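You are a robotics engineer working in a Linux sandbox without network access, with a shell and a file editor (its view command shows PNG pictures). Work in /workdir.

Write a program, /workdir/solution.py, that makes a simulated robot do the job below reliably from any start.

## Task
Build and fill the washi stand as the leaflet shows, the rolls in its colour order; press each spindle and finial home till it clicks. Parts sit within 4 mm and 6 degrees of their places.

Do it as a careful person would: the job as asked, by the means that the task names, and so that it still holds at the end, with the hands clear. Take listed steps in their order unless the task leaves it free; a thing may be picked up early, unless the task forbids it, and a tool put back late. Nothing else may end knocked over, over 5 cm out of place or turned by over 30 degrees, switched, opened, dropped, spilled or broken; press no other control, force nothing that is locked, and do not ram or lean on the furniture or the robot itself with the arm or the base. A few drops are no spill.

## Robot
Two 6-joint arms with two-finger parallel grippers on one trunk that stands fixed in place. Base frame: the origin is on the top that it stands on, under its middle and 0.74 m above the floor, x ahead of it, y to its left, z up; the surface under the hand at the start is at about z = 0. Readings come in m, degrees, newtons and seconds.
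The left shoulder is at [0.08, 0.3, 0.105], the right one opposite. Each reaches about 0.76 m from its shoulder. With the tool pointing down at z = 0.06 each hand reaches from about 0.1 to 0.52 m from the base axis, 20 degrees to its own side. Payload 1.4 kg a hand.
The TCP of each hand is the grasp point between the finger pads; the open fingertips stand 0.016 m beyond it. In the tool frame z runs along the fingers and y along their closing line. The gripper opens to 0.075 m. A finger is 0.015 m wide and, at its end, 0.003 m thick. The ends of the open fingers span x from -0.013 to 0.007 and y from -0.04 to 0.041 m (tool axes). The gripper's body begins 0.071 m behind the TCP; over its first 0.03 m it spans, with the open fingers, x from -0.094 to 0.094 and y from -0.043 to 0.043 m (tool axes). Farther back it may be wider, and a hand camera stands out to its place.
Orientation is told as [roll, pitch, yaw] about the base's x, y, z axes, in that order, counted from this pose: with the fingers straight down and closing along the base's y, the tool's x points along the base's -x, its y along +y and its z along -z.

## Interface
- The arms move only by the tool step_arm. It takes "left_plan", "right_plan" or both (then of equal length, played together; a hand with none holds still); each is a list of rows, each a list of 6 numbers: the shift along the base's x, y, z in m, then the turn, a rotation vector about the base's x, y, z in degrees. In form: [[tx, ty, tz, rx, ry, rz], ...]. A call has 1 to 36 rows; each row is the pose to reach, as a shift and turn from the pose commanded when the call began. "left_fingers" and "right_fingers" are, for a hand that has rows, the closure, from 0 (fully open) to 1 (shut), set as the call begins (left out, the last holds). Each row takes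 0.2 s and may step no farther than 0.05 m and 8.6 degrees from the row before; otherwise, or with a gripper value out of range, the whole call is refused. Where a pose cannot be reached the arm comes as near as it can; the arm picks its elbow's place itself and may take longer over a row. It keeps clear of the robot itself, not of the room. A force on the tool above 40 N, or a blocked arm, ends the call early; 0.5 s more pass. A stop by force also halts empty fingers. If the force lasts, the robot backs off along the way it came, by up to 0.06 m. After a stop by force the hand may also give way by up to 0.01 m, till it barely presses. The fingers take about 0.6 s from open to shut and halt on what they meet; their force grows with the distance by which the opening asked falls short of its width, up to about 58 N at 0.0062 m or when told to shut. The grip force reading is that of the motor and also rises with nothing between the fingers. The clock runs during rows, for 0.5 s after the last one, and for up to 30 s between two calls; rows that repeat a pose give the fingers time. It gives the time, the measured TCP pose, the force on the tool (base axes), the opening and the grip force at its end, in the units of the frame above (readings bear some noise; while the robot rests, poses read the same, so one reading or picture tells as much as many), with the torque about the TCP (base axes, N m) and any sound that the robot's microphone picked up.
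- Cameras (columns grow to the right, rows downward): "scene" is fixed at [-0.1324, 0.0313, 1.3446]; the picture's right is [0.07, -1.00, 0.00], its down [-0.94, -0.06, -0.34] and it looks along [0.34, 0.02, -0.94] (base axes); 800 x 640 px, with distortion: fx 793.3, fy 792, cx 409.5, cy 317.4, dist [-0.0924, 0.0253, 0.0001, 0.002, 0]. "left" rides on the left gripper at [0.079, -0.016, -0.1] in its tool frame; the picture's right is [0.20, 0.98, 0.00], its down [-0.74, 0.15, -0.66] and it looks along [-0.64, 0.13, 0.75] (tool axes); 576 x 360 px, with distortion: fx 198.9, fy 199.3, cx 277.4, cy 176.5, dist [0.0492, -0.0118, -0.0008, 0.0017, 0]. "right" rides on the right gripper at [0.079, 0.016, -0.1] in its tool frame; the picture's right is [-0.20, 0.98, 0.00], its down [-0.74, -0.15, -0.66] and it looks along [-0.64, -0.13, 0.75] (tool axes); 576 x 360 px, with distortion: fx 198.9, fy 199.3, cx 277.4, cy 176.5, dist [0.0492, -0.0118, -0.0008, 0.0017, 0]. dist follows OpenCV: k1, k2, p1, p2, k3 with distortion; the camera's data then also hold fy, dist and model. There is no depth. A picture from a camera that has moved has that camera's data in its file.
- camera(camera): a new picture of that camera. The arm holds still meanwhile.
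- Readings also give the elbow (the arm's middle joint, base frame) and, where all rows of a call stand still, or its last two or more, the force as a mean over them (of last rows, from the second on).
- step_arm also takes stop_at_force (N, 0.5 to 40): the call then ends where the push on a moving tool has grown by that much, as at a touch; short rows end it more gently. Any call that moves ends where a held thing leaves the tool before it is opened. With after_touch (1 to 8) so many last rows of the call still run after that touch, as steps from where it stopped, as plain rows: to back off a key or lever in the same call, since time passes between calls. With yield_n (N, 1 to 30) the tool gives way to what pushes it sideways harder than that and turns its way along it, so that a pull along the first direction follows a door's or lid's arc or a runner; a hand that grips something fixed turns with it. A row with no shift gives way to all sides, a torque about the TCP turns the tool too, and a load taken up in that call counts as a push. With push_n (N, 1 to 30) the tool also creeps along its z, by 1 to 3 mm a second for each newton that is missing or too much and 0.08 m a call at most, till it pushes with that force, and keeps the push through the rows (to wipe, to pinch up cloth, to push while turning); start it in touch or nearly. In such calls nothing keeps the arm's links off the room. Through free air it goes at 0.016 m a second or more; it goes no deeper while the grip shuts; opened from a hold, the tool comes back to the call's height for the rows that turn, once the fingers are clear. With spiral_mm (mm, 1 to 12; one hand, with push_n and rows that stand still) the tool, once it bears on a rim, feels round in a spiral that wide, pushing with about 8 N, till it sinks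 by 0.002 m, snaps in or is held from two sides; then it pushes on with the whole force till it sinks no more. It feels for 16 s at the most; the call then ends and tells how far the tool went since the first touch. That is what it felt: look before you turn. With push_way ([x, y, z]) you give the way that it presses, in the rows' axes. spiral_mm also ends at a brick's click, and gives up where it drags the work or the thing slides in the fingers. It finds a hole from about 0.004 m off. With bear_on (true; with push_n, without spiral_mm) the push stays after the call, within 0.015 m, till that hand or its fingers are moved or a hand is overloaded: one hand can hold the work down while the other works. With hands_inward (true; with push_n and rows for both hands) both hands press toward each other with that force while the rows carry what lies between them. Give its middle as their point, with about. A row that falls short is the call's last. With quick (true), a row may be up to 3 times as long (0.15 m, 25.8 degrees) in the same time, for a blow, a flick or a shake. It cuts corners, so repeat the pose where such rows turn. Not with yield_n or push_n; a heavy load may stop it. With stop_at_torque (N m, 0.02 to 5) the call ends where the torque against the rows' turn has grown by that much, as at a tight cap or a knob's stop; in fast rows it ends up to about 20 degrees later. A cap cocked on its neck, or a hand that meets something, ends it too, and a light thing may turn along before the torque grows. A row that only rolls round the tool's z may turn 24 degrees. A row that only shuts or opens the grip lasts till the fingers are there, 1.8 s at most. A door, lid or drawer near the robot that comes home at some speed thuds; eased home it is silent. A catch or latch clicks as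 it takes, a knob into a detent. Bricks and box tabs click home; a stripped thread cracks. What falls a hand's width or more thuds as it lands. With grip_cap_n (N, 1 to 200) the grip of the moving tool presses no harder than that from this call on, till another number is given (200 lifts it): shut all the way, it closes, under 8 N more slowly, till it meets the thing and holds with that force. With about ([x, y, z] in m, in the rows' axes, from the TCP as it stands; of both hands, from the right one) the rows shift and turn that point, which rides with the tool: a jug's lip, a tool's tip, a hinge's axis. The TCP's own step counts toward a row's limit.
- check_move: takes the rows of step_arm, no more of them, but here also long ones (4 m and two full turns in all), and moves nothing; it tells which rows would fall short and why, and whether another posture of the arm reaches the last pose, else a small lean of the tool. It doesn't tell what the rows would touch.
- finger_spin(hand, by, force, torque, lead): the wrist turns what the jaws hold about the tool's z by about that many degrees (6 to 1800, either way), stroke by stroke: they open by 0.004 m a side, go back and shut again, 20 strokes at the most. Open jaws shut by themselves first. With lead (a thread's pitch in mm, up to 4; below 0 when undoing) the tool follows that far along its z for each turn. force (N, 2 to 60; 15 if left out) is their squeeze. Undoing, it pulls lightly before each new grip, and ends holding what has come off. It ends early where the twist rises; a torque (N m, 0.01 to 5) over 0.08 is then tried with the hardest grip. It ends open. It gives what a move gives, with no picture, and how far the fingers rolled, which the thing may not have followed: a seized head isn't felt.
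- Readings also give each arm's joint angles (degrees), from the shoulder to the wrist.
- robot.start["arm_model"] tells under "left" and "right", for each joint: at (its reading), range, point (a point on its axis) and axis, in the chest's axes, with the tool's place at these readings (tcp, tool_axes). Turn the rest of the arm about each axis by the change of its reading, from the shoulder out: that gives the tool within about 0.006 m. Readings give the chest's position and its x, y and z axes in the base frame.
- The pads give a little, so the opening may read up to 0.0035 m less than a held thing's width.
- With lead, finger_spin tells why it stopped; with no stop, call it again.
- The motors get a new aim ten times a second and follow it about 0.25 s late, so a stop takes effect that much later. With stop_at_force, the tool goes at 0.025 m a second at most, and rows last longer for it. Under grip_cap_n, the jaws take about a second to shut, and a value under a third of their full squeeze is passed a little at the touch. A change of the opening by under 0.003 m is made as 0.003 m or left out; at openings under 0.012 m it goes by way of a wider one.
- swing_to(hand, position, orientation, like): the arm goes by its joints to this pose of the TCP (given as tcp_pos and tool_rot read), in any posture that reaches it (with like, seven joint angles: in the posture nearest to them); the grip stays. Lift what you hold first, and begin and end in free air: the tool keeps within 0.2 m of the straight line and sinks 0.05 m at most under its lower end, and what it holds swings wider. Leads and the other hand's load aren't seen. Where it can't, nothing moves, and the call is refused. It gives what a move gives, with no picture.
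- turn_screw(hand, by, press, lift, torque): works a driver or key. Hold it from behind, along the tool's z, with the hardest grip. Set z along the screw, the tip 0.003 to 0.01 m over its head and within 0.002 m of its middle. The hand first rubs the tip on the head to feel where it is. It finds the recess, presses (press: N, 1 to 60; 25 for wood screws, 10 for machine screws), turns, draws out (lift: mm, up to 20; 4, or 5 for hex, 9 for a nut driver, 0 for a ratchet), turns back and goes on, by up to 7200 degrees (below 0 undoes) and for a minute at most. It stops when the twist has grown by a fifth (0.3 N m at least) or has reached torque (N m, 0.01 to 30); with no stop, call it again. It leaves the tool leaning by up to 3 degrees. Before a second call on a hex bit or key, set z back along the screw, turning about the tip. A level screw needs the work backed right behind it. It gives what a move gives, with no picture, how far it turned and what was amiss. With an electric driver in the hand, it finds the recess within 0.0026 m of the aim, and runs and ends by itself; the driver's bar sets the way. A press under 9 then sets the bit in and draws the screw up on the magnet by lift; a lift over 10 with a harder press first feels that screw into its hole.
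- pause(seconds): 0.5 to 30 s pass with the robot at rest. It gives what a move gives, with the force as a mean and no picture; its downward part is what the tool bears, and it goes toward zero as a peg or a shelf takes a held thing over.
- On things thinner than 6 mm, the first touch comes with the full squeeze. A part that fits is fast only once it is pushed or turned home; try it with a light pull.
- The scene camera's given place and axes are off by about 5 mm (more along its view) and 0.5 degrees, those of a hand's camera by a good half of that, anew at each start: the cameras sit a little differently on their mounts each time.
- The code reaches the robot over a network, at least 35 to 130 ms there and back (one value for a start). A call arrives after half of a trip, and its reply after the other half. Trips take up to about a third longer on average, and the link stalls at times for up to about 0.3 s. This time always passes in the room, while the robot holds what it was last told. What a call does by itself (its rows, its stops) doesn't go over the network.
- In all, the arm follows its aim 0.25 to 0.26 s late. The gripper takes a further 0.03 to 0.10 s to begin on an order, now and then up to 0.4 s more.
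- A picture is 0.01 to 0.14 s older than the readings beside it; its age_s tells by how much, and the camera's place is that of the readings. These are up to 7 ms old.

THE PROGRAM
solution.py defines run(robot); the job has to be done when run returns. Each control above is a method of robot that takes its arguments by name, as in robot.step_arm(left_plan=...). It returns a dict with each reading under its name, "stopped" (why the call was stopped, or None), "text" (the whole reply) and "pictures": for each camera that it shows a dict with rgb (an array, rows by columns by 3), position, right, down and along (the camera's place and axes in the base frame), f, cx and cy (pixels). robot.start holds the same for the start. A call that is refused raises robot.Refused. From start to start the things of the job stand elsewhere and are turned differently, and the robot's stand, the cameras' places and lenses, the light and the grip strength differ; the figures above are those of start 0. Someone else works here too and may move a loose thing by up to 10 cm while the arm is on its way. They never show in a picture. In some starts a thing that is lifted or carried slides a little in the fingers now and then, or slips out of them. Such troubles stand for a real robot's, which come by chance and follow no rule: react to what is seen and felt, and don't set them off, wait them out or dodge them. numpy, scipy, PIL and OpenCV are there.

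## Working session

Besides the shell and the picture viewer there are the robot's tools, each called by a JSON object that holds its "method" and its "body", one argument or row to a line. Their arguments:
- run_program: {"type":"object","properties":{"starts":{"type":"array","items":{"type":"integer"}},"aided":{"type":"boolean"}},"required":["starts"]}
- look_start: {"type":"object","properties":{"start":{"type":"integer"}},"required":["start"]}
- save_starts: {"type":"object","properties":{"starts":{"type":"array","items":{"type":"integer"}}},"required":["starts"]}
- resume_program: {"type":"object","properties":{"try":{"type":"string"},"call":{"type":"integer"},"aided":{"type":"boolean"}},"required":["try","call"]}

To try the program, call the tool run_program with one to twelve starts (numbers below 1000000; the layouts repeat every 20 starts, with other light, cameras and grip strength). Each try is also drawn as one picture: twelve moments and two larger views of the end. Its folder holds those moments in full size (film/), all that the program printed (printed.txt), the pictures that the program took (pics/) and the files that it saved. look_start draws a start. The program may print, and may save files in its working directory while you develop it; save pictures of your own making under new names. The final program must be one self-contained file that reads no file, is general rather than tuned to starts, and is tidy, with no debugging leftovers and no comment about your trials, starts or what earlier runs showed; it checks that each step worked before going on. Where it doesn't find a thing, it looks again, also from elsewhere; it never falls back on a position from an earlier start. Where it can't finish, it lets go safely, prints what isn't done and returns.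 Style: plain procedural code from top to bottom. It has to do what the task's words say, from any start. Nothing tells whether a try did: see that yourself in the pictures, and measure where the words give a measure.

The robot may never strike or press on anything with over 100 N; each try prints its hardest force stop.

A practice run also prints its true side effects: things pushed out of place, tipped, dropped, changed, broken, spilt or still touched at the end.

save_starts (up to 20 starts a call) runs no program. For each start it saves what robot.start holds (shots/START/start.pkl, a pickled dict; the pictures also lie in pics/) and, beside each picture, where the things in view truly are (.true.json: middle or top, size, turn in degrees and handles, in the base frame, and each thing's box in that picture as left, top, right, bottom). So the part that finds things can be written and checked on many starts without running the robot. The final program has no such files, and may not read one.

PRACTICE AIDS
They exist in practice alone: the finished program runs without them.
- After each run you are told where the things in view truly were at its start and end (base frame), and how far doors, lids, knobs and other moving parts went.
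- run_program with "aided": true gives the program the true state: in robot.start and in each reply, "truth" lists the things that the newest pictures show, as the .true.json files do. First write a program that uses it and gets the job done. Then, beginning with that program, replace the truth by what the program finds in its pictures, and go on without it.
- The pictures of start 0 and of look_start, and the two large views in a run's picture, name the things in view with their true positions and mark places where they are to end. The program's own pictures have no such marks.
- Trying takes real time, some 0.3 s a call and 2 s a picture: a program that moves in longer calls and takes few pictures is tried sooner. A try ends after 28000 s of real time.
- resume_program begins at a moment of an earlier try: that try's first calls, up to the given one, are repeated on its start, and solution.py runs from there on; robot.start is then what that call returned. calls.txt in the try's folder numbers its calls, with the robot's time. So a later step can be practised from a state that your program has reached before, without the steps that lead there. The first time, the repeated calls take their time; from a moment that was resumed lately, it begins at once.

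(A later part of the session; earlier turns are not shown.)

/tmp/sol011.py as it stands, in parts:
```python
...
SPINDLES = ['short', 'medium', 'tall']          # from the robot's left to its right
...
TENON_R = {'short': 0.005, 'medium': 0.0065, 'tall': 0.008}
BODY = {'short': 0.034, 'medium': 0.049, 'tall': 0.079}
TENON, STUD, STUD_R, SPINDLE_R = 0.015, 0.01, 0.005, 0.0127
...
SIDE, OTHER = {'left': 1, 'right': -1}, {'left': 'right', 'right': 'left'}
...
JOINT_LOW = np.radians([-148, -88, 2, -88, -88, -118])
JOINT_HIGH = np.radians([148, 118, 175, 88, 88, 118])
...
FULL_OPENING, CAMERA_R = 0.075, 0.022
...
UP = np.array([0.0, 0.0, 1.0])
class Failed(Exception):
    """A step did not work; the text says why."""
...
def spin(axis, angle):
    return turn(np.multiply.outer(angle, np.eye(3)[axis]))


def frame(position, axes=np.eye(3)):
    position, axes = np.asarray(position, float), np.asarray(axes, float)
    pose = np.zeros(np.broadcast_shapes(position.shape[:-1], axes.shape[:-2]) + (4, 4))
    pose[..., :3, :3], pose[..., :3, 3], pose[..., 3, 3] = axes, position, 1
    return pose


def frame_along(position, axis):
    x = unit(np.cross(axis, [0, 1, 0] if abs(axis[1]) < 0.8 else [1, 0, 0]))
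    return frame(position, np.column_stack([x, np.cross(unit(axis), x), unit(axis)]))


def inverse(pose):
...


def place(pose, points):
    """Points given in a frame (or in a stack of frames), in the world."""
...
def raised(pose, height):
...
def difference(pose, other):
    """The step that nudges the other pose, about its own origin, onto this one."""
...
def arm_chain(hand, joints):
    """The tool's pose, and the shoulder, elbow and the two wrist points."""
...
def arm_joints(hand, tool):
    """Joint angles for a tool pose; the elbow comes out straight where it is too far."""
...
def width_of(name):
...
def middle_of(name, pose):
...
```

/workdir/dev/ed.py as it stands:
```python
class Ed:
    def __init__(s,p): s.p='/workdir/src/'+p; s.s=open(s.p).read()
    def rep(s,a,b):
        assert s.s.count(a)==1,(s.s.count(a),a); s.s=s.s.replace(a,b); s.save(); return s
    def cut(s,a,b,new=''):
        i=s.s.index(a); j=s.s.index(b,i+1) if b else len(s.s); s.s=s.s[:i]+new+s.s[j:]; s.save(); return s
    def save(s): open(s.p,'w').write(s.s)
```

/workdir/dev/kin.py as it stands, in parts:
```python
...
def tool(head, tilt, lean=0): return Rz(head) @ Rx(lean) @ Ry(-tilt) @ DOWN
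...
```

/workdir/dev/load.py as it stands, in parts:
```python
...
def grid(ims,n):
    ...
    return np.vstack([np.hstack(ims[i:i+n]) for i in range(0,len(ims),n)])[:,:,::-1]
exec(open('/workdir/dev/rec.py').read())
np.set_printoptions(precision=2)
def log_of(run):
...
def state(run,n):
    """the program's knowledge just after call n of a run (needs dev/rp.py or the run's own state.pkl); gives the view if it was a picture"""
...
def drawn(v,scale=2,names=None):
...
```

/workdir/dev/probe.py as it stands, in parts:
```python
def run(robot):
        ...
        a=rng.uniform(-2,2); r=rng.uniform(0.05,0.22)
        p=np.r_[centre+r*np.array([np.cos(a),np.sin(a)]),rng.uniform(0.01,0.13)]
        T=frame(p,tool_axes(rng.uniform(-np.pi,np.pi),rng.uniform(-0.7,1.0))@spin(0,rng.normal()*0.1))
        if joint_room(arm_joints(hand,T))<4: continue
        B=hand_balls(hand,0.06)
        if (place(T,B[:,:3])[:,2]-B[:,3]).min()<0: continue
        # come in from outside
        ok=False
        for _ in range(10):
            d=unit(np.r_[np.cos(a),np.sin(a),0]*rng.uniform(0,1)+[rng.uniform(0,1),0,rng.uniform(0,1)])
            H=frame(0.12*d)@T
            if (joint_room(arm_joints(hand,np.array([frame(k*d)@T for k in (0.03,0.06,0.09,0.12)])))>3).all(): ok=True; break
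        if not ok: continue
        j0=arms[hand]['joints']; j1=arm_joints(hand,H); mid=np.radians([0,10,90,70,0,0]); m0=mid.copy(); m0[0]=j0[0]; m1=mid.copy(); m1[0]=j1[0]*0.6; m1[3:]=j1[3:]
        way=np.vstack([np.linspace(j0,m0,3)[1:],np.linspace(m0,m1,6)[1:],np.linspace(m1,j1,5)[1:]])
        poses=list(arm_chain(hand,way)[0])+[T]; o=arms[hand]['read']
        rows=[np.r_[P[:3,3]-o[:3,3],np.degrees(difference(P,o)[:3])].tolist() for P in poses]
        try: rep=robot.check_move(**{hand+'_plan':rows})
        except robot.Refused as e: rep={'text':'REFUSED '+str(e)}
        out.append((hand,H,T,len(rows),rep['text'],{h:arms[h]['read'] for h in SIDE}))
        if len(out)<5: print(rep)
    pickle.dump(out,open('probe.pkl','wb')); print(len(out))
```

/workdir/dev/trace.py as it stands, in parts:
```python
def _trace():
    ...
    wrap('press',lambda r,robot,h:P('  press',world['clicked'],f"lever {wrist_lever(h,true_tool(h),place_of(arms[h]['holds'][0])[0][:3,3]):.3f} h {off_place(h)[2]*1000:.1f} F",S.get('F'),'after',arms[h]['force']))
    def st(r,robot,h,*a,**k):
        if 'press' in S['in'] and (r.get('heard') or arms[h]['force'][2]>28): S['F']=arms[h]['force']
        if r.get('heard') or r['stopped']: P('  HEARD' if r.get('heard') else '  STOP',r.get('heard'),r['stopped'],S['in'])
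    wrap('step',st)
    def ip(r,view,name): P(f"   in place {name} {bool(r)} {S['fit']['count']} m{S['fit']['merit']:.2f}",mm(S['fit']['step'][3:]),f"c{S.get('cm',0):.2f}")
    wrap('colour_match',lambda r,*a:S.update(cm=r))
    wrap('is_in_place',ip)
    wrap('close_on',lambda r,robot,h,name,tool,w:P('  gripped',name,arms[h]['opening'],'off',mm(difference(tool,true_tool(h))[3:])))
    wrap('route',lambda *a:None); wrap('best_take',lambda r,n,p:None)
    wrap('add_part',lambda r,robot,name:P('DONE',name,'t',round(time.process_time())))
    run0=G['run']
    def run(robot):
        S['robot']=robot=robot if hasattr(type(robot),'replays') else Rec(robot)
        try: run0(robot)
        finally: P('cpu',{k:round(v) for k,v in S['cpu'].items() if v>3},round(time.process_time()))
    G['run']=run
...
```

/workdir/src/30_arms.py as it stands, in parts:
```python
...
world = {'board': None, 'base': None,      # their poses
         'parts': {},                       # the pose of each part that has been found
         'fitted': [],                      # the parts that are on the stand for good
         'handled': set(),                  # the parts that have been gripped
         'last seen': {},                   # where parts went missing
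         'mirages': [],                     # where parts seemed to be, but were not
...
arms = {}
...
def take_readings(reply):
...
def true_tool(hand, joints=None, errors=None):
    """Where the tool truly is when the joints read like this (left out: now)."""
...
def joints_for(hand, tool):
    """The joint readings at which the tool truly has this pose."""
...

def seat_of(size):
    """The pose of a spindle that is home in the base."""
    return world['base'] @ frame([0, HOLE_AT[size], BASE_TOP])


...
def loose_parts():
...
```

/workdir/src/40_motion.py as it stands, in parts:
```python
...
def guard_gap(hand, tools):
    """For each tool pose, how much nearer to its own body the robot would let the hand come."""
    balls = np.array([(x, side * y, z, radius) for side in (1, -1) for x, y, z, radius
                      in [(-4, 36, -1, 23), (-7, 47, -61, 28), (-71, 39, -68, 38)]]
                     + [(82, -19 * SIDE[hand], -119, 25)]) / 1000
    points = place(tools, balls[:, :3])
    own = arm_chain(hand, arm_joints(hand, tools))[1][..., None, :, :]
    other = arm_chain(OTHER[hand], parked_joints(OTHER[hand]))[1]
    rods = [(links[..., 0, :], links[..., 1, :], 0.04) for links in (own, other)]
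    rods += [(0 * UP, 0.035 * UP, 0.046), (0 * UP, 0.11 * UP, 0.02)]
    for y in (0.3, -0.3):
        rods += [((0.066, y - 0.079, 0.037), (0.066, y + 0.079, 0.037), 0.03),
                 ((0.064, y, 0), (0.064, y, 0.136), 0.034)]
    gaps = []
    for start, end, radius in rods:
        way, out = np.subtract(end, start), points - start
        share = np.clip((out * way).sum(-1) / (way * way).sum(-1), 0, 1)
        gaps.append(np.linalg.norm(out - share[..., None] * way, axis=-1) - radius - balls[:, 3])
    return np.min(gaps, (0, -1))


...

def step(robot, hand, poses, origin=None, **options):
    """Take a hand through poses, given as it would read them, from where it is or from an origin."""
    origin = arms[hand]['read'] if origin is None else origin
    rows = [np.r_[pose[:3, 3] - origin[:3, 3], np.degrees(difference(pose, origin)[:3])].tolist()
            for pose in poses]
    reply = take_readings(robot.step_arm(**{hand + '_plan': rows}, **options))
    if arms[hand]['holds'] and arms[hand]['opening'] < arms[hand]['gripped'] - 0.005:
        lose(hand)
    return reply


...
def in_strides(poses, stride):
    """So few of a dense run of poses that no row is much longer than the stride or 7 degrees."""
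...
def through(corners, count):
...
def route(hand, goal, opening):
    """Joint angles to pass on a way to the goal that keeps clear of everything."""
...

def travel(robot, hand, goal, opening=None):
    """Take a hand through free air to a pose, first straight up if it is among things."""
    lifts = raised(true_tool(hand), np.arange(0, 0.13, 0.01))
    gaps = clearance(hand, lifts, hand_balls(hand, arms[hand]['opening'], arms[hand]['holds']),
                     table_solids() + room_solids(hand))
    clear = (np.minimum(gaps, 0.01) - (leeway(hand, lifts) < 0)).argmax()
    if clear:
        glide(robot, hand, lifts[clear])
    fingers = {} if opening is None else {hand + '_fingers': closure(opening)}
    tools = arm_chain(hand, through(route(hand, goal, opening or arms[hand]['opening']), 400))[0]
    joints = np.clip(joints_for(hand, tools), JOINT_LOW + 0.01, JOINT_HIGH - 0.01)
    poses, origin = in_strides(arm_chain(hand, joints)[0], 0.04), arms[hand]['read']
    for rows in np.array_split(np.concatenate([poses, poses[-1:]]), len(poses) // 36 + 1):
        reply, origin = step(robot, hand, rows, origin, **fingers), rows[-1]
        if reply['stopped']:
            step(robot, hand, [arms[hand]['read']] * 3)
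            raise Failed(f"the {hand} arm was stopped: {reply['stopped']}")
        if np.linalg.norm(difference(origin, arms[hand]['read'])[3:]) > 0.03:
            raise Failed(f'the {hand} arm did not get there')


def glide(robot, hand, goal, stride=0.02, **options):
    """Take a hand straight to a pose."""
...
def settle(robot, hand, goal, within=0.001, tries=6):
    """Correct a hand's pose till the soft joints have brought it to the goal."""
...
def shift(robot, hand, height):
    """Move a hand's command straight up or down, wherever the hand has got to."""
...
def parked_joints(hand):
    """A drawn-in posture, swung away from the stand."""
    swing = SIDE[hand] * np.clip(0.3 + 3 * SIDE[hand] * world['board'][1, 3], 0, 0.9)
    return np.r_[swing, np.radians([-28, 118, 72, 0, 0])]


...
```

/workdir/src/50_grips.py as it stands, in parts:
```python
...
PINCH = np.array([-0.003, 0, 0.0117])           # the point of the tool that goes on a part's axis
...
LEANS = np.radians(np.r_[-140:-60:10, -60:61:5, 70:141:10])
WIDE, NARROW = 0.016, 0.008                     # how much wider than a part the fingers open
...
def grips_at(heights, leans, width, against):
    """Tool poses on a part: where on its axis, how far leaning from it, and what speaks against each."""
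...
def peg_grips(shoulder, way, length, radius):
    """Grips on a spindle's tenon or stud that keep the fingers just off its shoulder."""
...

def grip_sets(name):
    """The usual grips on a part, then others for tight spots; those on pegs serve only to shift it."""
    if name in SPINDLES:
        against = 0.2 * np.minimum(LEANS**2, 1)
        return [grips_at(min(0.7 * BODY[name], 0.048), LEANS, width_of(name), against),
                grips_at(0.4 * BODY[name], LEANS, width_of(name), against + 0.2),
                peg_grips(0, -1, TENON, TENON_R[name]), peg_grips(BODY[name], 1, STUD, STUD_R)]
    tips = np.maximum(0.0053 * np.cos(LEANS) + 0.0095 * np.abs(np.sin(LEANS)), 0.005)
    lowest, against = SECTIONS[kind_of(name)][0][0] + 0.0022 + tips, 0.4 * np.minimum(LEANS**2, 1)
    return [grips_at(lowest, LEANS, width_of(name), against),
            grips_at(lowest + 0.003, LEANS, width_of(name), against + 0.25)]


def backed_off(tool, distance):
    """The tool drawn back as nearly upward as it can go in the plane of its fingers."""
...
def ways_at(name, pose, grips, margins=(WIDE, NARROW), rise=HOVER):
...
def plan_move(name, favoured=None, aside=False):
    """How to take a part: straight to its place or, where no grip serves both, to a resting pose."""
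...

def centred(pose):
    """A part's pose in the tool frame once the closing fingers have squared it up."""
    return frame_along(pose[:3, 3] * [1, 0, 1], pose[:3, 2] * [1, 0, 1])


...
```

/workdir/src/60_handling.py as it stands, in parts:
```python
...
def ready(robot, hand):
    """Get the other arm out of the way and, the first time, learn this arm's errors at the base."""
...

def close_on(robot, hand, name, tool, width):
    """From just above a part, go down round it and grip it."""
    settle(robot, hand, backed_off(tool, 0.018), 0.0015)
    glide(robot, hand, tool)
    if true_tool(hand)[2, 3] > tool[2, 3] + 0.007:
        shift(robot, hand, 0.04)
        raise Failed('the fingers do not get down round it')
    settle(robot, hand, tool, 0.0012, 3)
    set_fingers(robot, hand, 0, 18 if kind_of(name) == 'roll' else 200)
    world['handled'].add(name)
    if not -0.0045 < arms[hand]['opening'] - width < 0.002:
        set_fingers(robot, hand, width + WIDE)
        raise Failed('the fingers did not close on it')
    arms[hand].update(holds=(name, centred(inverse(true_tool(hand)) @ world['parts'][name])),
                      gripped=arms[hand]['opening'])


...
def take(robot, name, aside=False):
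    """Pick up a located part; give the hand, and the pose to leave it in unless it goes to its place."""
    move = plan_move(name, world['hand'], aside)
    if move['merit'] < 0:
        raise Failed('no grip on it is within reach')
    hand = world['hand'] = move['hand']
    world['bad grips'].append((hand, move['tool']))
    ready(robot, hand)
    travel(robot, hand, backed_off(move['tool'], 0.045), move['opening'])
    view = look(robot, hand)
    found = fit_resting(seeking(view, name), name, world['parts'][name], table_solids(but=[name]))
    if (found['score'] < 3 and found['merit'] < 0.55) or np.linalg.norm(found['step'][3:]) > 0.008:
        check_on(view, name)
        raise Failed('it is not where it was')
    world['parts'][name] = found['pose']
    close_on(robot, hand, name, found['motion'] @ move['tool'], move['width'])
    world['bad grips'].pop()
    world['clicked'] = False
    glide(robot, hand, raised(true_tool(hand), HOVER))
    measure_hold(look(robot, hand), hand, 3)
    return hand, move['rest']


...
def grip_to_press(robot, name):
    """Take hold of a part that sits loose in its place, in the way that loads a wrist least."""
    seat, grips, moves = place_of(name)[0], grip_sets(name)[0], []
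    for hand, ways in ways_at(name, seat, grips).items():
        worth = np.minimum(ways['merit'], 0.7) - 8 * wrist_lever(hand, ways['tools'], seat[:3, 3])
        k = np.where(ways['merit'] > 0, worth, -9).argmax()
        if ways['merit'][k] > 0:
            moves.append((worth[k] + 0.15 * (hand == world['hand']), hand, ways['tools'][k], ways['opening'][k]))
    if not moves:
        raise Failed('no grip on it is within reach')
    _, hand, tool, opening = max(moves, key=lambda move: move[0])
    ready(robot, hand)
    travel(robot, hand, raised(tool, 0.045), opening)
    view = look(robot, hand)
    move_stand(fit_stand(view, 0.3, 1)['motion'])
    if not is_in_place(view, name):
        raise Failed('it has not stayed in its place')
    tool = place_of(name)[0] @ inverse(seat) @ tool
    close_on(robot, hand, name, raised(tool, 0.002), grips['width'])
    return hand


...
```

```bash
cd /workdir && cat src/20_edges.py
```

```text
# ---------------------------------------------------------------- outlines
# An outline is an array of rows: a point on an edge, the step to the next such point, and
# the way into the wood.  The longer that last is, up to 1, the more the edge is sought as a
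# border of wood rather than as any change of colour.

def line(start, end, wood=np.zeros(3)):
    start, end = np.asarray(start, float), np.asarray(end, float)
    count = max(int(np.linalg.norm(end - start) / 0.0015), 2)
    points = start + np.outer((np.arange(count) + 0.5) / count, end - start)
    return np.stack(np.broadcast_arrays(points, (end - start) / count, wood), 1)


def circle(centre, radius):
    count = max(int(radius * 5000), 16)
    angle = np.arange(count) * 2 * np.pi / count
    out = radius * np.column_stack([np.cos(angle), np.sin(angle), 0 * angle])
    return np.stack([out + centre, np.cross(UP, out) * 2 * np.pi / count, 0 * out], 1)


def rectangle(half, height, wood_inside=0):
    corners = np.array([(1, 1, 1), (-1, 1, 1), (-1, -1, 1), (1, -1, 1)]) * [*half, height]
    return np.vstack([line(a, b, wood_inside * np.cross(UP, unit(b - a)))
                      for a, b in zip(corners, np.roll(corners, -1, 0))])


def carried(pose, outline):
    return outline @ pose[:3, :3].T + np.outer([1, 0, 0], pose[:3, 3])


def part_outline(name, pose, eye, wood=0.0):
    """A part's rims and flanks as seen from the eye; of a finial, or as a border of wood, its silhouette."""
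    eye = place(inverse(pose), eye)
    toward = unit(eye * [1, 1, 0])
    edges, rim = [], None
    for z0, z1, r0, r1 in SECTIONS[kind_of(name)]:
        pieces = [circle(z * UP, r) for z, r in [(z0, r0), (z1, r1)] if (z, r) != rim]
        rim = z1, r1
        graze = (r0 + (r1 - r0) * (eye[2] - z0) / (z1 - z0)) / (np.hypot(*eye[:2]) + 1e-9)
        for side in (1, -1) if abs(graze) < 1 else ():
            out = graze * toward + side * np.sqrt(1 - graze**2) * np.cross(UP, toward)
            pieces.append(line(r0 * out + z0 * UP, r1 * out + z1 * UP))
        edges.append(np.vstack(pieces))
        edges[-1][:, 2] = wood * unit(UP * (z0 + z1) / 2 - edges[-1][:, 0])
    edges = np.vstack(edges)
    if kind_of(name) == 'roll':
        return carried(pose, np.vstack([edges, circle(UP * np.sign(eye[2]) * ROLL_H / 2, ROLL_BORE)]))
    if name in SPINDLES and not wood:
        return carried(pose, edges)
    behind = edges[:, 0] + 0.1 * unit(edges[:, 0] - eye)
    return carried(pose, edges[~hidden(behind, eye, part_solids(name, np.eye(4)), -0.0003)])


def board_outline(board):
    mat = rectangle(np.subtract(BOARD_HALF, MAT_RIM), MAT_TOP, -1)
    rack = np.vstack([rectangle(RACK_HALF, height, 1) for height in (MAT_TOP + 0.001, RACK_TOP)])
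    return carried(board, np.vstack([mat, carried(frame([RACK_AHEAD, 0, 0]), rack)]))


def base_outline(base):
    holes = [circle([0, HOLE_AT[size], BASE_TOP], TENON_R[size] + 0.0002) for size in SPINDLES]
    return carried(base, np.vstack([rectangle(BASE_HALF, BASE_TOP)] + holes))


# ---------------------------------------------------------------- pictures

def slopes_of(image):
    return cv2.Sobel(image, -1, 1, 0) / 8, cv2.Sobel(image, -1, 0, 1) / 8


def with_wood(view, wood):
    """The view with this map of where the wood is."""
    rise = np.dstack(slopes_of(wood))
    rise /= np.maximum(np.linalg.norm(rise, axis=-1, keepdims=True), 0.04)
    return dict(view, wood=wood, grain=np.dstack([view['grain'][..., :2], rise]))


def make_view(name, picture):
    """A picture with its camera's pose, smoothed colours and the direction of its edges."""
    left, _, right = np.linalg.svd(np.column_stack(
        [picture['right'], picture['down'], picture['along']]))
    image = cv2.GaussianBlur(picture['rgb'].astype(np.float32), (0, 0), 0.6)
    du, dv = slopes_of(image)
    uu, uv, vv = (du * du).sum(-1), (du * dv).sum(-1), (dv * dv).sum(-1)
    level = np.linalg.norm(image, axis=-1) + 60
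    weight = np.minimum(np.sqrt(uu + vv) / level / 0.05, 1) / (uu + vv + 1e-6)
    view = {'name': name, 'camera': frame(picture['position'], left @ right), 'image': image,
            'grain': np.dstack([(uu - vv) * weight, 2 * uv * weight]), 'blockers': [],
            'focal': np.array([picture['f'], picture.get('fy', picture['f'])]),
            'centre': np.array([picture['cx'], picture['cy']]),
            'lens': np.array(picture.get('dist', np.zeros(5)), float)}
    return with_wood(view, image @ np.float32([1, 0.2, -1.2]) / level)


def project(view, points):
    local = (points - view['camera'][:3, 3]) @ view['camera'][:3, :3]
    x, y = np.moveaxis(local[..., :2] / np.maximum(local[..., 2:], 1e-3), -1, 0)
    k1, k2, p1, p2, k3 = view['lens']
    r2 = np.minimum(x * x + y * y, 3.2)
    gain = 1 + k1 * r2 + k2 * r2**2 + k3 * r2**3
    bent = np.stack([x * gain + 2 * p1 * x * y + p2 * (r2 + 2 * x * x),
                     y * gain + 2 * p2 * x * y + p1 * (r2 + 2 * y * y)], -1)
    return bent * view['focal'] + view['centre']


def point_at(view, pixel, height):
    """Where the ray through a pixel meets a level plane."""
    flat = (np.asarray(pixel, float) - view['centre']) / view['focal']
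    straight = cv2.undistortPoints(flat.reshape(1, 1, 2), np.eye(3), view['lens']).ravel()
    ray, eye = view['camera'][:3, :3] @ np.r_[straight, 1], view['camera'][:3, 3]
    return eye + ray * (height - eye[2]) / min(ray[2], -1e-3)


def in_picture(view, points):
    pixels, (height, width) = project(view, points), view['image'].shape[:2]
    ahead = (points - view['camera'][:3, 3]) @ view['camera'][:3, 2] > 0.02
    return ahead & (pixels > 3).all(-1) & (pixels < (width - 4, height - 4)).all(-1)


def sample(image, pixels):
    """The image's values at a table of pixel positions."""
    pixels = pixels.astype(np.float32)
    return cv2.remap(image, pixels[..., 0], pixels[..., 1], cv2.INTER_LINEAR,
                     borderMode=cv2.BORDER_REPLICATE)


def visible_edges(view, outline, solids):
    """The stretches of an outline that can be seen, thinned to a point every few pixels."""
    outline = outline[in_picture(view, outline[:, 0])]
    pixels = project(view, outline[:, 0])
    length = np.linalg.norm(project(view, outline[:, 0] + outline[:, 1]) - pixels, axis=1)
    outline = outline[np.diff(np.floor(np.cumsum(np.minimum(length / 2.5, 1))), prepend=0) > 0]
    eye = view['camera'][:3, 3]
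    return outline[~hidden(outline[:, 0], eye, solids, -0.0002)
                   & ~hidden(outline[:, 0], eye, view['blockers'], 0.0015)]


def as_seen(view, edges):
    """Pixels and normals of edge points, and on which side of each the wood is, if any."""
    pixels = project(view, edges[:, 0])
    normals = unit(project(view, edges[:, 0] + 0.1 * edges[:, 1]) - pixels)[:, ::-1] * [-1, 1]
    into_wood = project(view, edges[:, 0] + 0.001 * edges[:, 2]) - pixels
    return pixels, normals, np.sign((into_wood * normals).sum(1)) * np.linalg.norm(edges[:, 2], axis=1)


def grain_wanted(normals, wood):
    """What the picture's grain should be at edge points."""
    doubled = np.column_stack([normals[:, 0]**2 - normals[:, 1]**2, 2 * normals.prod(1)])
    return np.hstack([doubled * (1 - np.abs(wood))[:, None], normals * wood[:, None]]).astype(np.float32)


def pixel_slopes(view, points, pivot):
    """How the points' pixels follow a nudge about the pivot."""
    motions = [np.cross(axis, points - pivot) for axis in np.eye(3)] + list(np.eye(3))
    return np.stack([project(view, points + 1e-5 * motion) - project(view, points)
                     for motion in motions], -1) / 1e-5


def edge_offsets(view, pixels, normals, wood, reach):
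    """How far along each normal the picture has an edge, and how plain that edge is."""
    steps = np.arange(-reach - 1, reach + 1.01, 0.5)
    across = pixels[:, None] + steps[:, None] * normals[:, None]
    along = normals[:, None, ::-1] * [1, -1]
    colours, woods = (sum(sample(view[layer], across + k * along) for k in (-1, 0, 1)) / 3
                      for layer in ('image', 'wood'))
    change = np.linalg.norm(colours[:, 2:] - colours[:, :-2], axis=-1)
    change /= np.linalg.norm(colours, axis=-1).mean(1, keepdims=True) + 60
    change = (1 - np.abs(wood))[:, None] * change + wood[:, None] * (woods[:, 2:] - woods[:, :-2])
    inner = change[:, 1:-1]
    peaks = (inner >= change[:, :-2]) & (inner >= change[:, 2:])
    merit = peaks * np.minimum(inner, 0.12) * np.exp(-(steps[2:-2] / (0.85 * reach))**2)
    best, rows = merit.argmax(1), np.arange(len(pixels))
    before, top, after = (change[rows, best + k] for k in range(3))
    between = 0.25 * np.clip((before - after) / np.minimum(before - 2 * top + after, -1e-9), -1, 1)
    return steps[best + 2] + between, np.clip((top * peaks.any(1) - 0.015) / 0.04, 0, 1)


def rough_fit(view, edges, pivot, spread):
    """Search the nudges within the spread for the one that lays most edges on the picture's."""
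    edges = edges[::len(edges) // 300 + 1]
    pixels, normals, wood = as_seen(view, edges)
    wanted = grain_wanted(normals, wood).ravel() / len(edges)
    slopes = pixel_slopes(view, edges[:, 0], pivot) @ np.linalg.cholesky(spread)
    span = np.sqrt((slopes**2).sum((1, 2)).mean())
    chance = np.random.default_rng(0)
    tries = np.vstack([np.zeros(6), 1.2 * chance.normal(size=(int(min(100 * span**1.5, 8000)), 6))])
    for stage in range(int(np.clip(span, 4, 9))):
        blur = np.clip(span * 0.25 * 0.7**stage, 0.7, 4)
        grain = cv2.GaussianBlur(view['grain'], (0, 0), blur) * np.hypot(1, 0.6 * blur)
        moved = pixels + (tries @ slopes.reshape(-1, 6).T).reshape(len(tries), -1, 2)
        merit = sample(grain, moved).reshape(len(tries), -1) @ wanted - 0.002 * (tries**2).sum(1)
        best = tries[np.argsort(-merit)[:20]]
        # New tries scatter least in the directions that shift the picture most.
        stiffness = np.einsum('nik,nil->kl', slopes, slopes) / len(edges) / blur**2 + 3 * np.eye(6)
        scatter = chance.multivariate_normal(np.zeros(6), np.linalg.inv(stiffness), 600)
        tries = np.vstack([best, np.repeat(best, 30, 0) + scatter * chance.random((600, 1))])
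    return np.linalg.cholesky(spread) @ best[0]


def fit(view, edges_after, pivot, spread):
    """Nudge a model, within a spread (a covariance), till its edges lie on the picture's.

    edges_after(motion) gives the model's visible edges after a motion.  The result has that
    motion, its step, what the picture tells about the step (an information matrix), the
    number of edge points and the share of them that the picture bears out.
    """
    step, edges = np.zeros(6), edges_after(np.eye(4))
    result = {'motion': np.eye(4), 'step': step, 'told': np.zeros((6, 6)), 'count': 0, 'share': 0, 'merit': 0}
    if len(edges) < 12:
        return result
    step = rough_fit(view, edges, pivot, spread)
    for reach in (2.5, 1.5):
        start = nudge(step, pivot)
        edges = edges_after(start)
        if len(edges) < 12:
            return result
        edges = carried(inverse(start), edges)
        for _ in range(4):
            moved = carried(nudge(step, pivot), edges)
            pixels, normals, wood = as_seen(view, moved)
            offsets, plain = edge_offsets(view, pixels, normals, wood, reach)
            weights = plain / (1 + (offsets / (0.45 * reach))**2)**2
            rows = np.einsum('nik,ni->nk', pixel_slopes(view, moved[:, 0], pivot + step[3:]), normals)
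            told = rows.T @ (weights[:, None] * rows)
            step = np.linalg.solve(told + np.linalg.inv(spread),
                                   told @ step + rows.T @ (weights * offsets))
    return {'motion': nudge(step, pivot), 'step': step, 'told': told, 'count': len(edges),
            'share': np.mean((plain > 0.3) & (np.abs(offsets) < 0.8)),
            'merit': (sample(view['grain'], pixels[None])[0] * grain_wanted(normals, wood)).sum(1).mean()}


def spread_of(degrees, millimetres, axes=np.eye(3)):
    """A covariance of turns and shifts about and along the given axes."""
    spread = np.zeros((6, 6))
    spread[:3, :3] = axes @ np.diag(np.radians(np.broadcast_to(degrees, 3))**2) @ axes.T
    spread[3:, 3:] = axes @ np.diag((np.broadcast_to(millimetres, 3) / 1000)**2) @ axes.T
    return spread


def middle_of(name, pose):
    sections = SECTIONS[kind_of(name)]
    return place(pose, UP * (sections[0][0] + sections[-1][1]) / 2)


def fit_part(view, name, pose, spread, solids, wood=0.0, pivot=None):
    """Fit one part among other solids; the result also has its pose."""
    def edges_after(motion):
        outline = part_outline(name, motion @ pose, view['camera'][:3, 3], wood)
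        return visible_edges(view, outline, part_solids(name, motion @ pose) + solids)
    result = fit(view, edges_after, middle_of(name, pose) if pivot is None else pivot, spread)
    return dict(result, pose=result['motion'] @ pose)
```

```bash
cd /workdir && mkdir -p /workdir/dev/bak && cp -r src dev/bak/src_014 && cat > /tmp/e1.py <<'EOF'
import sys; sys.path.insert(0,'/workdir/dev')
from ed import Ed
# --- read pose helper and guard
Ed('30_arms.py').rep('''def seat_of(size):''','''def as_read(hand, tool):
    """About the pose that a hand reads when it truly has this one."""
    return tool @ inverse(true_tool(hand, arm_joints(hand, tool))) @ tool


def seat_of(size):''')
m=Ed('40_motion.py')
m.rep('''    points = place(tools, balls[:, :3])
    own = arm_chain''','''    tools = as_read(hand, tools)
    points = place(tools, balls[:, :3])
    own = arm_chain''')
m.rep("np.clip(0.3 + 3 * SIDE[hand] * world['board'][1, 3], 0, 0.9)","np.clip(0.3 + 3 * SIDE[hand] * world['board'][1, 3], 0.3, 0.9)")
m.rep('''def step(robot, hand, poses, origin=None, **options):
    """Take a hand through poses, given as it would read them, from where it is or from an origin."""
    origin = arms[hand]['read'] if origin is None else origin
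    rows = [np.r_[pose[:3, 3] - origin[:3, 3], np.degrees(difference(pose, origin)[:3])].tolist()
            for pose in poses]
    reply = take_readings(robot.step_arm(**{hand + '_plan': rows}, **options))
''','''def as_plan(hand, poses, origin=None):
    """The rows that take a hand through poses, as it would read them, from where it is or an origin."""
    origin = arms[hand]['read'] if origin is None else origin
    steps = np.array([difference(pose, origin) for pose in poses])
    return {hand + '_plan': np.hstack([steps[:, 3:], np.degrees(steps[:, :3])]).tolist()}


def step(robot, hand, poses, origin=None, **options):
    reply = take_readings(robot.step_arm(**as_plan(hand, poses, origin), **options))
''')
m.rep('''def travel(robot, hand, goal, opening=None):''','''def readings_along(hand, way, count):
    """A dense run of the poses that a hand should read along a way."""
    joints = joints_for(hand, arm_chain(hand, through(way, count))[0])
    return arm_chain(hand, np.clip(joints, JOINT_LOW + 0.01, JOINT_HIGH - 0.01))[0]


def is_allowed(robot, hand, above, tool, opening):
    """Whether there is a way down to a tool pose on which the robot would not meet itself."""
    try:
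        way = route(hand, above, opening) + [arm_joints(hand, tool)]
    except Failed:
        return False
    return 'would meet' not in robot.check_move(**as_plan(hand, readings_along(hand, way, 7)))['text']


def travel(robot, hand, goal, opening=None):''')
m.rep('''    tools = arm_chain(hand, through(route(hand, goal, opening or arms[hand]['opening']), 400))[0]
    joints = np.clip(joints_for(hand, tools), JOINT_LOW + 0.01, JOINT_HIGH - 0.01)
    poses, origin = in_strides(arm_chain(hand, joints)[0], 0.04), arms[hand]['read']
''','''    way = route(hand, goal, opening or arms[hand]['opening'])
    poses, origin = in_strides(readings_along(hand, way, 400), 0.04), arms[hand]['read']
''')
h=Ed('60_handling.py')
h.rep('''def close_on(robot, hand, name, tool, width):
    """From just above a part, go down round it and grip it."""
    settle(robot, hand, backed_off(tool, 0.018), 0.0015)
    glide(robot, hand, tool)
    if true_tool(hand)[2, 3] > tool[2, 3] + 0.007:
        shift(robot, hand, 0.04)
        raise Failed('the fingers do not get down round it')
    settle(robot, hand, tool, 0.0012, 3)
''','''def close_on(robot, hand, name, tool, width, excess=0.002):
    """From just above a part, go down round it and grip it; it may feel wider by the excess."""
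    settle(robot, hand, backed_off(tool, 0.018), 0.0015)
    for slack in (0.012, 0.007, 0.005, 0.004):
        glide(robot, hand, tool)
        off = difference(true_tool(hand), tool)[3:]
        if off[2] > slack:
            shift(robot, hand, 0.04)
            raise Failed('the fingers do not get down round it')
        if np.linalg.norm(off * [1, 1, 0.6]) < 0.0012:
            break
''')
h.rep("arms[hand]['opening'] - width < 0.002:","arms[hand]['opening'] - width < excess:")
h.rep("close_on(robot, hand, name, raised(tool, 0.002), grips['width'])","close_on(robot, hand, name, raised(tool, 0.002), grips['width'], 0.004)")
h.rep('''    move = plan_move(name, world['hand'], aside)
    if move['merit'] < 0:
        raise Failed('no grip on it is within reach')
    hand = world['hand'] = move['hand']
    world['bad grips'].append((hand, move['tool']))
    ready(robot, hand)
    travel(robot, hand, backed_off(move['tool'], 0.045), move['opening'])
''','''    for _ in range(10):
        move = plan_move(name, world['hand'], aside)
        if move['merit'] < 0:
            raise Failed('no grip on it is within reach')
        hand, above = move['hand'], backed_off(move['tool'], 0.045)
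        world['bad grips'].append((hand, move['tool']))
        ready(robot, hand)
        if is_allowed(robot, hand, above, move['tool'], move['opening']):
            break
    else:
        raise Failed('the robot is in its own way')
    world['hand'] = hand
    travel(robot, hand, above, move['opening'])
''')
EOF
python3 /tmp/e1.py && sed -i "s/wrap('close_on',lambda r,robot,h,name,tool,w:/wrap('is_allowed',lambda r,*a:r or P('  NOT ALLOWED',getattr(S['robot'],'last',{}).get('text','')[:200]))\n    wrap('close_on',lambda r,robot,h,name,tool,w,*a:/" dev/trace.py && bash dev/build.sh; cat dev/shim.py; cat dev/play.py
python3 - <<'EOF'
import sys; sys.path.insert(0,'/workdir/dev')
exec(open('/workdir/dev/load.py').read())
L=log_of('014_start19')
for n in range(41,58):
    name,kw,r=L[n]
    print(n,name,{k:(np.round(v[-1],4).tolist() if 'plan' in k else v) for k,v in kw.items()}, r.get('left_tcp_pos'), r.get('left_width'), r.get('left_wrist_force'))
EOF
```

```text
def truth_things(truth):
    return truth['things'] if isinstance(truth,dict) else truth
def truth_parts(truth):
    parts={}; k=0
    for t in truth_things(truth):
        c=np.array(t['centre'],float); n=t['name'].split()[0]
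        if 'roll' in t['name']: parts[n]=frame(c)
        elif 'finial' in t['name']:
            k+=1; parts[f'finial {k}']=frame(c-[0,0,FINIAL_H/2])
        elif 'spindle' in t['name']:
            a=np.radians(t['yaw']-90); ax=UP if t['tilt']<45 else np.array([np.cos(a),np.sin(a),0])
            parts[n]=frame_along(c-ax*(BODY[n]+STUD-TENON)/2,ax)
    return parts
BOARDS=[(.37,.05),(.32,0),(.37,.05),(.37,-.05),(.37,-.05),(.37,-.05),(.32,-.05),(.32,0),(.32,-.1),(.37,.15),(.32,0),(.37,-.15),(.37,-.05),(.32,-.05),(.37,0),(.37,.15),(.32,-.1),(.37,-.1),(.37,.05),(.37,-.15)]
def truth_world(truth):
    world['parts']=truth_parts(truth); world['fitted']=[]
    c=world['parts']['tall'][:3,3]
    world['board']=frame([round(c[0]-RACK_AHEAD,2),round(c[1],2),0]); world['base']=world['board']@frame([BASE_AHEAD,0,0])
"""replay a recorded run through the current code: returns recorded replies whatever is asked"""
class Done(Exception): pass
class Play:
    replays=True
    class Refused(Exception): pass
    def __init__(s,run,stop=10**9): s.L=log_of(run); s.start=s.L[0][2]; s.n=0; s.stop=stop; s.truth=s.start.get('truth'); s.last=s.start
    def __getattr__(s,name):
        def call(**kw):
            if s.n+1>=min(len(s.L),s.stop+1): raise Done('end')
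            s.n+=1; n,k,r=s.L[s.n]
            if n!=name: raise Done(f'diverged at {s.n}: {name} vs {n}')
            s.last=r
            if r.get('truth'): s.truth=r['truth']
            return r
        return call
41 camera {'camera': 'right'} None None None
42 step_arm {'right_plan': [-0.3022, -0.3273, 0.002, 2.526, 2.367, -85.7881]} [0.2425, 0.305, 0.1503] 0.0751 [-0.2, -0.1, -0.1]
43 step_arm {'left_plan': [0.244, -0.3304, -0.1019, -28.8295, 3.8511, 58.8411], 'left_fingers': 0.76} [0.4836, -0.0232, 0.0492] 0.0184 [-1.5, 1.2, -0.9]
44 camera {'camera': 'left'} None None None
45 step_arm {'left_plan': [0.0366, -0.0157, -0.0147, -0.077, -3.5358, 0.4806]} [0.521, -0.0405, 0.0351] 0.0184 [-5.4, 2.6, -0.7]
46 step_arm {'left_plan': [-0.0069, 0.0024, -0.0039, -0.0154, 1.5982, 0.286]} [0.5157, -0.0391, 0.0301] 0.0184 [7.5, -4.8, 0.3]
47 step_arm {'left_plan': [-0.0019, 0.0011, 0.0009, -0.0258, 0.4659, 0.0506]} [0.5131, -0.0361, 0.0278] 0.0184 [0.2, -0.7, -0.7]
48 step_arm {'left_plan': [0.0006, -0.0019, 0.0031, -0.3109, -0.3541, 0.0041]} [0.5135, -0.0381, 0.0315] 0.0184 [2.2, -0.2, -0.9]
49 step_arm {'left_plan': [0.0081, -0.0036, -0.0161, 0.108, 0.1258, -0.1207]} [0.5213, -0.0421, 0.019] 0.0184 [-3.2, 1.8, 0.7]
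50 step_arm {'left_plan': [0.0, 0.0004, -0.0038, 0.5549, 0.2204, -0.2143]} [0.5222, -0.0426, 0.0191] 0.0184 [-2.3, 0.7, 0.2]
51 step_arm {'left_plan': [-0.001, 0.0009, -0.004, 0.2901, 0.1447, -0.0976]} [0.5216, -0.0435, 0.0188] 0.0184 [-1.6, 2.2, 2.0]
52 step_arm {'left_plan': [-0.0004, 0.0019, -0.0037, 0.0611, 0.3733, 0.501]} [0.5224, -0.0421, 0.0186] 0.0184 [-0.1, -0.8, 3.9]
53 step_arm {'left_plan': [0.0, 0.0, 0.0, 0.0, 0.0, 0.0], 'grip_cap_n': 200, 'left_fingers': 1.0} [0.5217, -0.0413, 0.0144] 0.0 [-0.2, 0.0, 1.3]
54 step_arm {'left_plan': [0.0, 0.0, 0.0, 0.0, 0.0, 0.0], 'grip_cap_n': 200, 'left_fingers': 0.6533333333333333} [0.5301, -0.0451, 0.0202] 0.0259 [-0.1, -0.7, 2.2]
55 step_arm {'left_plan': [0.0007, -0.0005, 0.0399, -0.0002, -0.0003, 0.0]} [0.5205, -0.0395, 0.0397] 0.0259 [0.2, -0.8, -1.1]
56 step_arm {'left_plan': [-0.2789, 0.3467, 0.1102, 27.8233, -2.4854, -60.4897]} [0.244, 0.3074, 0.1571] 0.0259 [2.8, -0.7, 2.7]
57 step_arm {'right_plan': [0.2998, 0.327, -0.0027, -2.0772, -3.1248, 85.2186], 'right_fingers': 0.0} [0.2435, 0.3075, 0.1566] 0.0259 [1.6, 0.1, 1.0]
```

```bash
cd /workdir && export OMP_NUM_THREADS=1 OPENBLAS_NUM_THREADS=1 && python3 - <<'EOF'
exec(open('/workdir/dev/load.py').read())
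ims=[]
for n in (41,44,58):
    v=state('014_start19',n); ims.append(cv2.resize(drawn(v,2),None,fx=0.6,fy=0.6,interpolation=cv2.INTER_AREA))
    print(n,{k:(middle_of(k,P)*1000).round(0).tolist() for k,P in world['parts'].items() if middle_of(k,P)[0]>0.42}, world['parts']['short'][:3,2], world['board'][:3,3],world['board'][:3,0])
cv2.imwrite('/tmp/a.png',grid(ims,2))
EOF
```

```text
41 {'pink': [429.0, -218.0, 15.0], 'tall': [473.0, -159.0, 60.0], 'white': [465.0, 48.0, 15.0], 'finial 2': [424.0, -128.0, 19.0], 'green': [459.0, -369.0, 15.0], 'medium': [492.0, -283.0, 20.0], 'short': [518.0, -89.0, 20.0]} [ 0.43  0.9  -0.  ] [ 0.37 -0.16 -0.  ] [ 1.  0. -0.]
44 {'green': [459.0, -369.0, 15.0], 'medium': [492.0, -283.0, 20.0], 'short': [518.0, -89.0, 20.0], 'tall': [472.0, -160.0, 61.0], 'pink': [429.0, -218.0, 15.0], 'white': [465.0, 48.0, 15.0], 'finial 2': [424.0, -128.0, 19.0]} [0.42 0.91 0.  ] [ 0.37 -0.16 -0.  ] [ 1.  0. -0.]
58 {'green': [459.0, -369.0, 15.0], 'medium': [492.0, -283.0, 20.0], 'short': [516.0, -90.0, 20.0], 'tall': [472.0, -160.0, 61.0], 'pink': [429.0, -218.0, 15.0], 'white': [465.0, 48.0, 15.0], 'finial 2': [424.0, -128.0, 19.0]} [ 0.42  0.91 -0.  ] [ 0.37 -0.16 -0.  ] [ 1.  0. -0.]
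```

View /tmp/a.png

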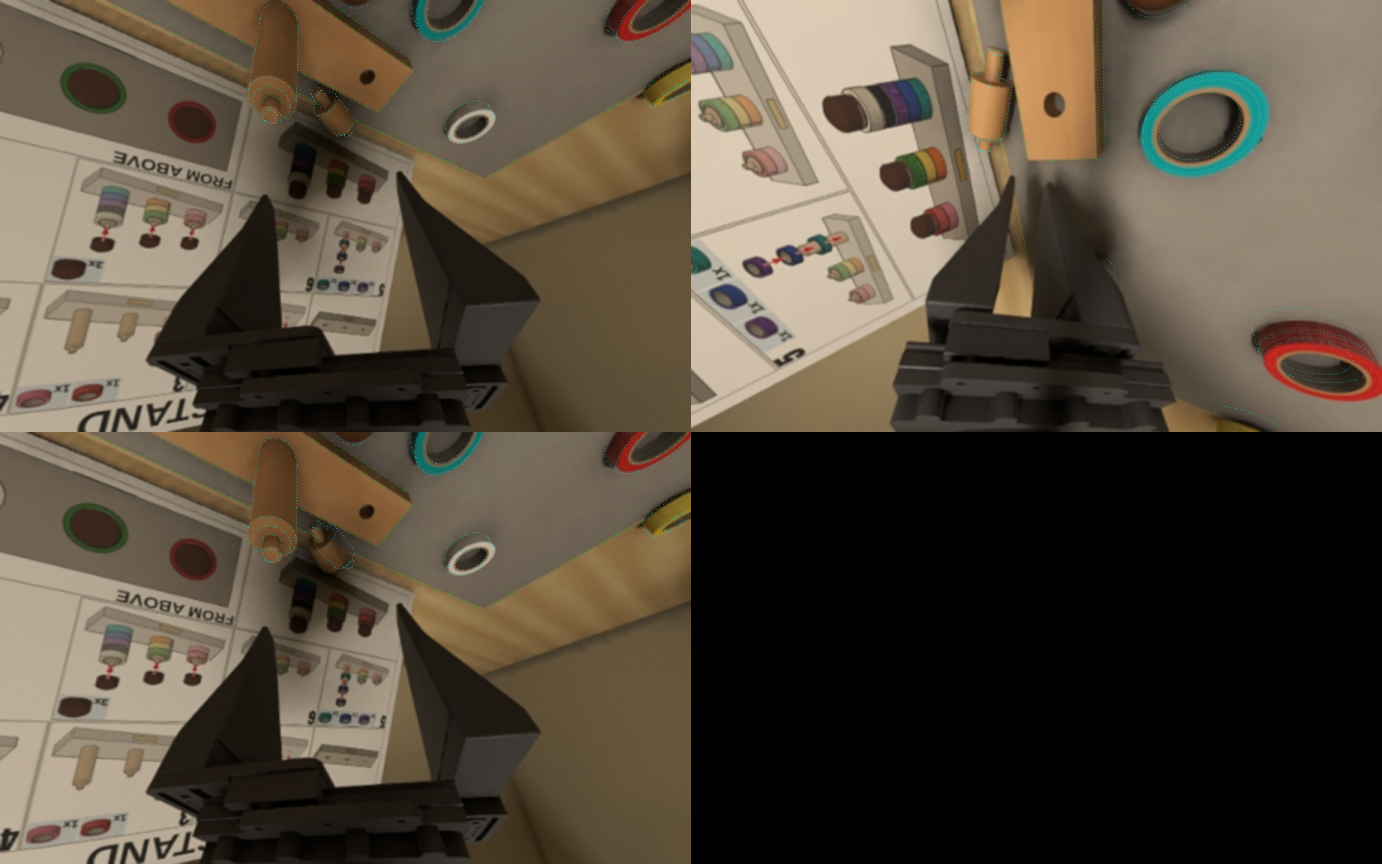

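```bash
cd /workdir && cat > /tmp/e2.py <<'EOF'
import sys; sys.path.insert(0,'/workdir/dev')
from ed import Ed
g=Ed('50_grips.py')
g.rep('''def grip_sets(name):
    """The usual grips on a part, then others for tight spots; those on pegs serve only to shift it."""
    if name in SPINDLES:
        against = 0.2 * np.minimum(LEANS**2, 1)
        return [grips_at(min(0.7 * BODY[name], 0.048), LEANS, width_of(name), against),
                grips_at(0.4 * BODY[name], LEANS, width_of(name), against + 0.2),
                peg_grips(0, -1, TENON, TENON_R[name]), peg_grips(BODY[name], 1, STUD, STUD_R)]
''','''def end_grips(name):
    """Grips on a spindle from end to end."""
    poses = frame(middle_of(name, np.eye(4)), spin(0, np.radians([90, -90]))) @ frame(-PINCH)
    return {'poses': poses, 'width': TENON + BODY[name] + STUD, 'against': 0.1}


def grip_sets(name):
    """The usual grips on a part, then others for tight spots; those on ends serve only to shift it."""
    if name in SPINDLES:
        against = 0.2 * np.minimum(LEANS**2, 1)
        sets = [grips_at(min(0.7 * BODY[name], 0.048), LEANS, width_of(name), against),
                grips_at(0.4 * BODY[name], LEANS, width_of(name), against + 0.2), end_grips(name),
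                peg_grips(0, -1, TENON, TENON_R[name]), peg_grips(BODY[name], 1, STUD, STUD_R)]
        return [grips for grips in sets if grips['width'] + NARROW < FULL_OPENING]
''')
g.rep('''def centred(pose):
    """A part's pose in the tool frame once the closing fingers have squared it up."""
    return frame_along(pose[:3, 3] * [1, 0, 1], pose[:3, 2] * [1, 0, 1])
''','''def centred(name, pose):
    """A part's pose in the tool frame once the closing fingers have squared it up."""
    squared = frame_along(0 * UP, pose[:3, 2] * ([0, 1, 0] if abs(pose[1, 2]) > 0.7 else [1, 0, 1]))
    return frame(middle_of(name, pose) * [1, 0, 1] - middle_of(name, squared)) @ squared
''')
Ed('60_handling.py').rep("centred(inverse(true_tool(hand))","centred(name, inverse(true_tool(hand))")
EOF
python3 /tmp/e2.py; export OMP_NUM_THREADS=1 OPENBLAS_NUM_THREADS=1; python3 - <<'EOF'
exec(open('/workdir/dev/load.py').read())
def show(name):
    for grips in grip_sets(name):
        t=ways_at(name,world['parts'][name],grips)
        out=[]
        for h in SIDE:
            k=(t[h]['merit']-grips['against']).argmax(); T=t[h]['tools'][k]
            out.append(f"{h} {t[h]['merit'][k]:.2f} z{T[:3,2].round(2)} o{t[h]['opening'][k]*1000:.0f}")
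        print('  w',round(grips['width']*1000,1),out)
    t=time.time(); m=plan_move(name); print('  plan',{k:v for k,v in m.items() if k in('hand','merit','width','opening')}, m.get('rest') is not None, round(time.time()-t,1))
for n in (41,58):
    state('014_start19',n); world['bad grips']=[]
    print(n,'with tall'); show('short')
    world['parts']['tall']=seat_of('tall'); world['fitted'].append('tall')
    print(n,'without'); show('short')
state('014_start16',372); world['bad grips']=[]
print(loose_parts(), world['parts'].keys()); show('black')
EOF
```

```text
41 with tall
  w 25.4 ['left -1.00 z[-0.43 -0.9   0.  ] o0', 'right -1.00 z[-0.43 -0.9   0.  ] o0']
  w 25.4 ['left -1.00 z[-0.43 -0.9   0.  ] o0', 'right -1.00 z[-0.43 -0.9   0.  ] o0']
  w 59.0 ['left -1.00 z[ 0.9  -0.43  0.  ] o0', 'right -1.00 z[ 0.9  -0.43  0.  ] o0']
  w 10.0 ['left -1.00 z[0.21 0.45 0.87] o0', 'right -1.00 z[0.21 0.45 0.87] o0']
  w 10.0 ['left 0.43 z[ 0.45 -0.21 -0.87] o18', 'right 0.04 z[ 0.45 -0.21 -0.87] o18']
  plan {'hand': 'left', 'merit': np.float64(0.07724342085373664), 'opening': np.float64(0.018000000000000002), 'width': 0.01} True 1.7
41 without
  w 25.4 ['left -1.00 z[-0.43 -0.9   0.  ] o0', 'right 0.43 z[ 0.15  0.64 -0.75] o33']
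  w 25.4 ['left -1.00 z[-0.43 -0.9   0.  ] o0', 'right 0.01 z[ 0.15  0.31 -0.94] o33']
  w 59.0 ['left -1.00 z[ 0.9  -0.43  0.  ] o0', 'right -1.00 z[ 0.9  -0.43  0.  ] o0']
  w 10.0 ['left -1.00 z[0.21 0.45 0.87] o0', 'right -1.00 z[0.21 0.45 0.87] o0']
  w 10.0 ['left 0.43 z[ 0.45 -0.21 -0.87] o18', 'right 0.04 z[ 0.45 -0.21 -0.87] o18']
  plan {'hand': 'right', 'merit': np.float64(0.2277921556836987), 'opening': np.float64(0.0334), 'width': 0.0254} True 1.7
58 with tall
  w 25.4 ['left -1.00 z[-0.42 -0.91  0.  ] o0', 'right -1.00 z[-0.42 -0.91  0.  ] o0']
  w 25.4 ['left -1.00 z[-0.42 -0.91  0.  ] o0', 'right -1.00 z[-0.42 -0.91  0.  ] o0']
  w 59.0 ['left -1.00 z[ 0.91 -0.42 -0.  ] o0', 'right -1.00 z[ 0.91 -0.42 -0.  ] o0']
  w 10.0 ['left -1.00 z[0.21 0.45 0.87] o0', 'right -1.00 z[0.21 0.45 0.87] o0']
  w 10.0 ['left 0.40 z[ 0.45 -0.21 -0.87] o18', 'right 0.20 z[ 0.45 -0.21 -0.87] o18']
  plan {'hand': 'left', 'merit': np.float64(0.04877777865378169), 'opening': np.float64(0.018000000000000002), 'width': 0.01} True 1.6
58 without
  w 25.4 ['left -1.00 z[-0.42 -0.91  0.  ] o0', 'right 0.54 z[ 0.15  0.64 -0.75] o33']
  w 25.4 ['left -1.00 z[-0.42 -0.91  0.  ] o0', 'right -1.00 z[-0.42 -0.91  0.  ] o0']
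  w 59.0 ['left -1.00 z[ 0.91 -0.42 -0.  ] o0', 'right -1.00 z[ 0.91 -0.42 -0.  ] o0']
  w 10.0 ['left -1.00 z[0.21 0.45 0.87] o0', 'right -1.00 z[0.21 0.45 0.87] o0']
  w 10.0 ['left 0.40 z[ 0.45 -0.21 -0.87] o18', 'right 0.20 z[ 0.45 -0.21 -0.87] o18']
  plan {'hand': 'right', 'merit': np.float64(0.33891825709159246), 'opening': np.float64(0.0334), 'width': 0.0254} True 1.7
['black', 'white', 'finial 1', 'finial 2', 'finial 3'] dict_keys(['short', 'medium', 'tall', 'pink', 'red', 'orange', 'yellow', 'green', 'teal', 'white', 'finial 1', 'blue', 'finial 3', 'purple', 'finial 2', 'black'])
  w 42.8 ['left 0.46 z[-0.24 -0.67 -0.7 ] o51', 'right 0.13 z[ 0.   -0.35 -0.94] o59']
  w 42.8 ['left 0.40 z[-0.07 -0.42 -0.9 ] o59', 'right 0.08 z[ 0.06 -0.34 -0.94] o59']
  plan {'hand': 'left', 'merit': np.float64(0.21455331986838616), 'opening': np.float64(0.0508), 'width': 0.0428} False 1.1
```

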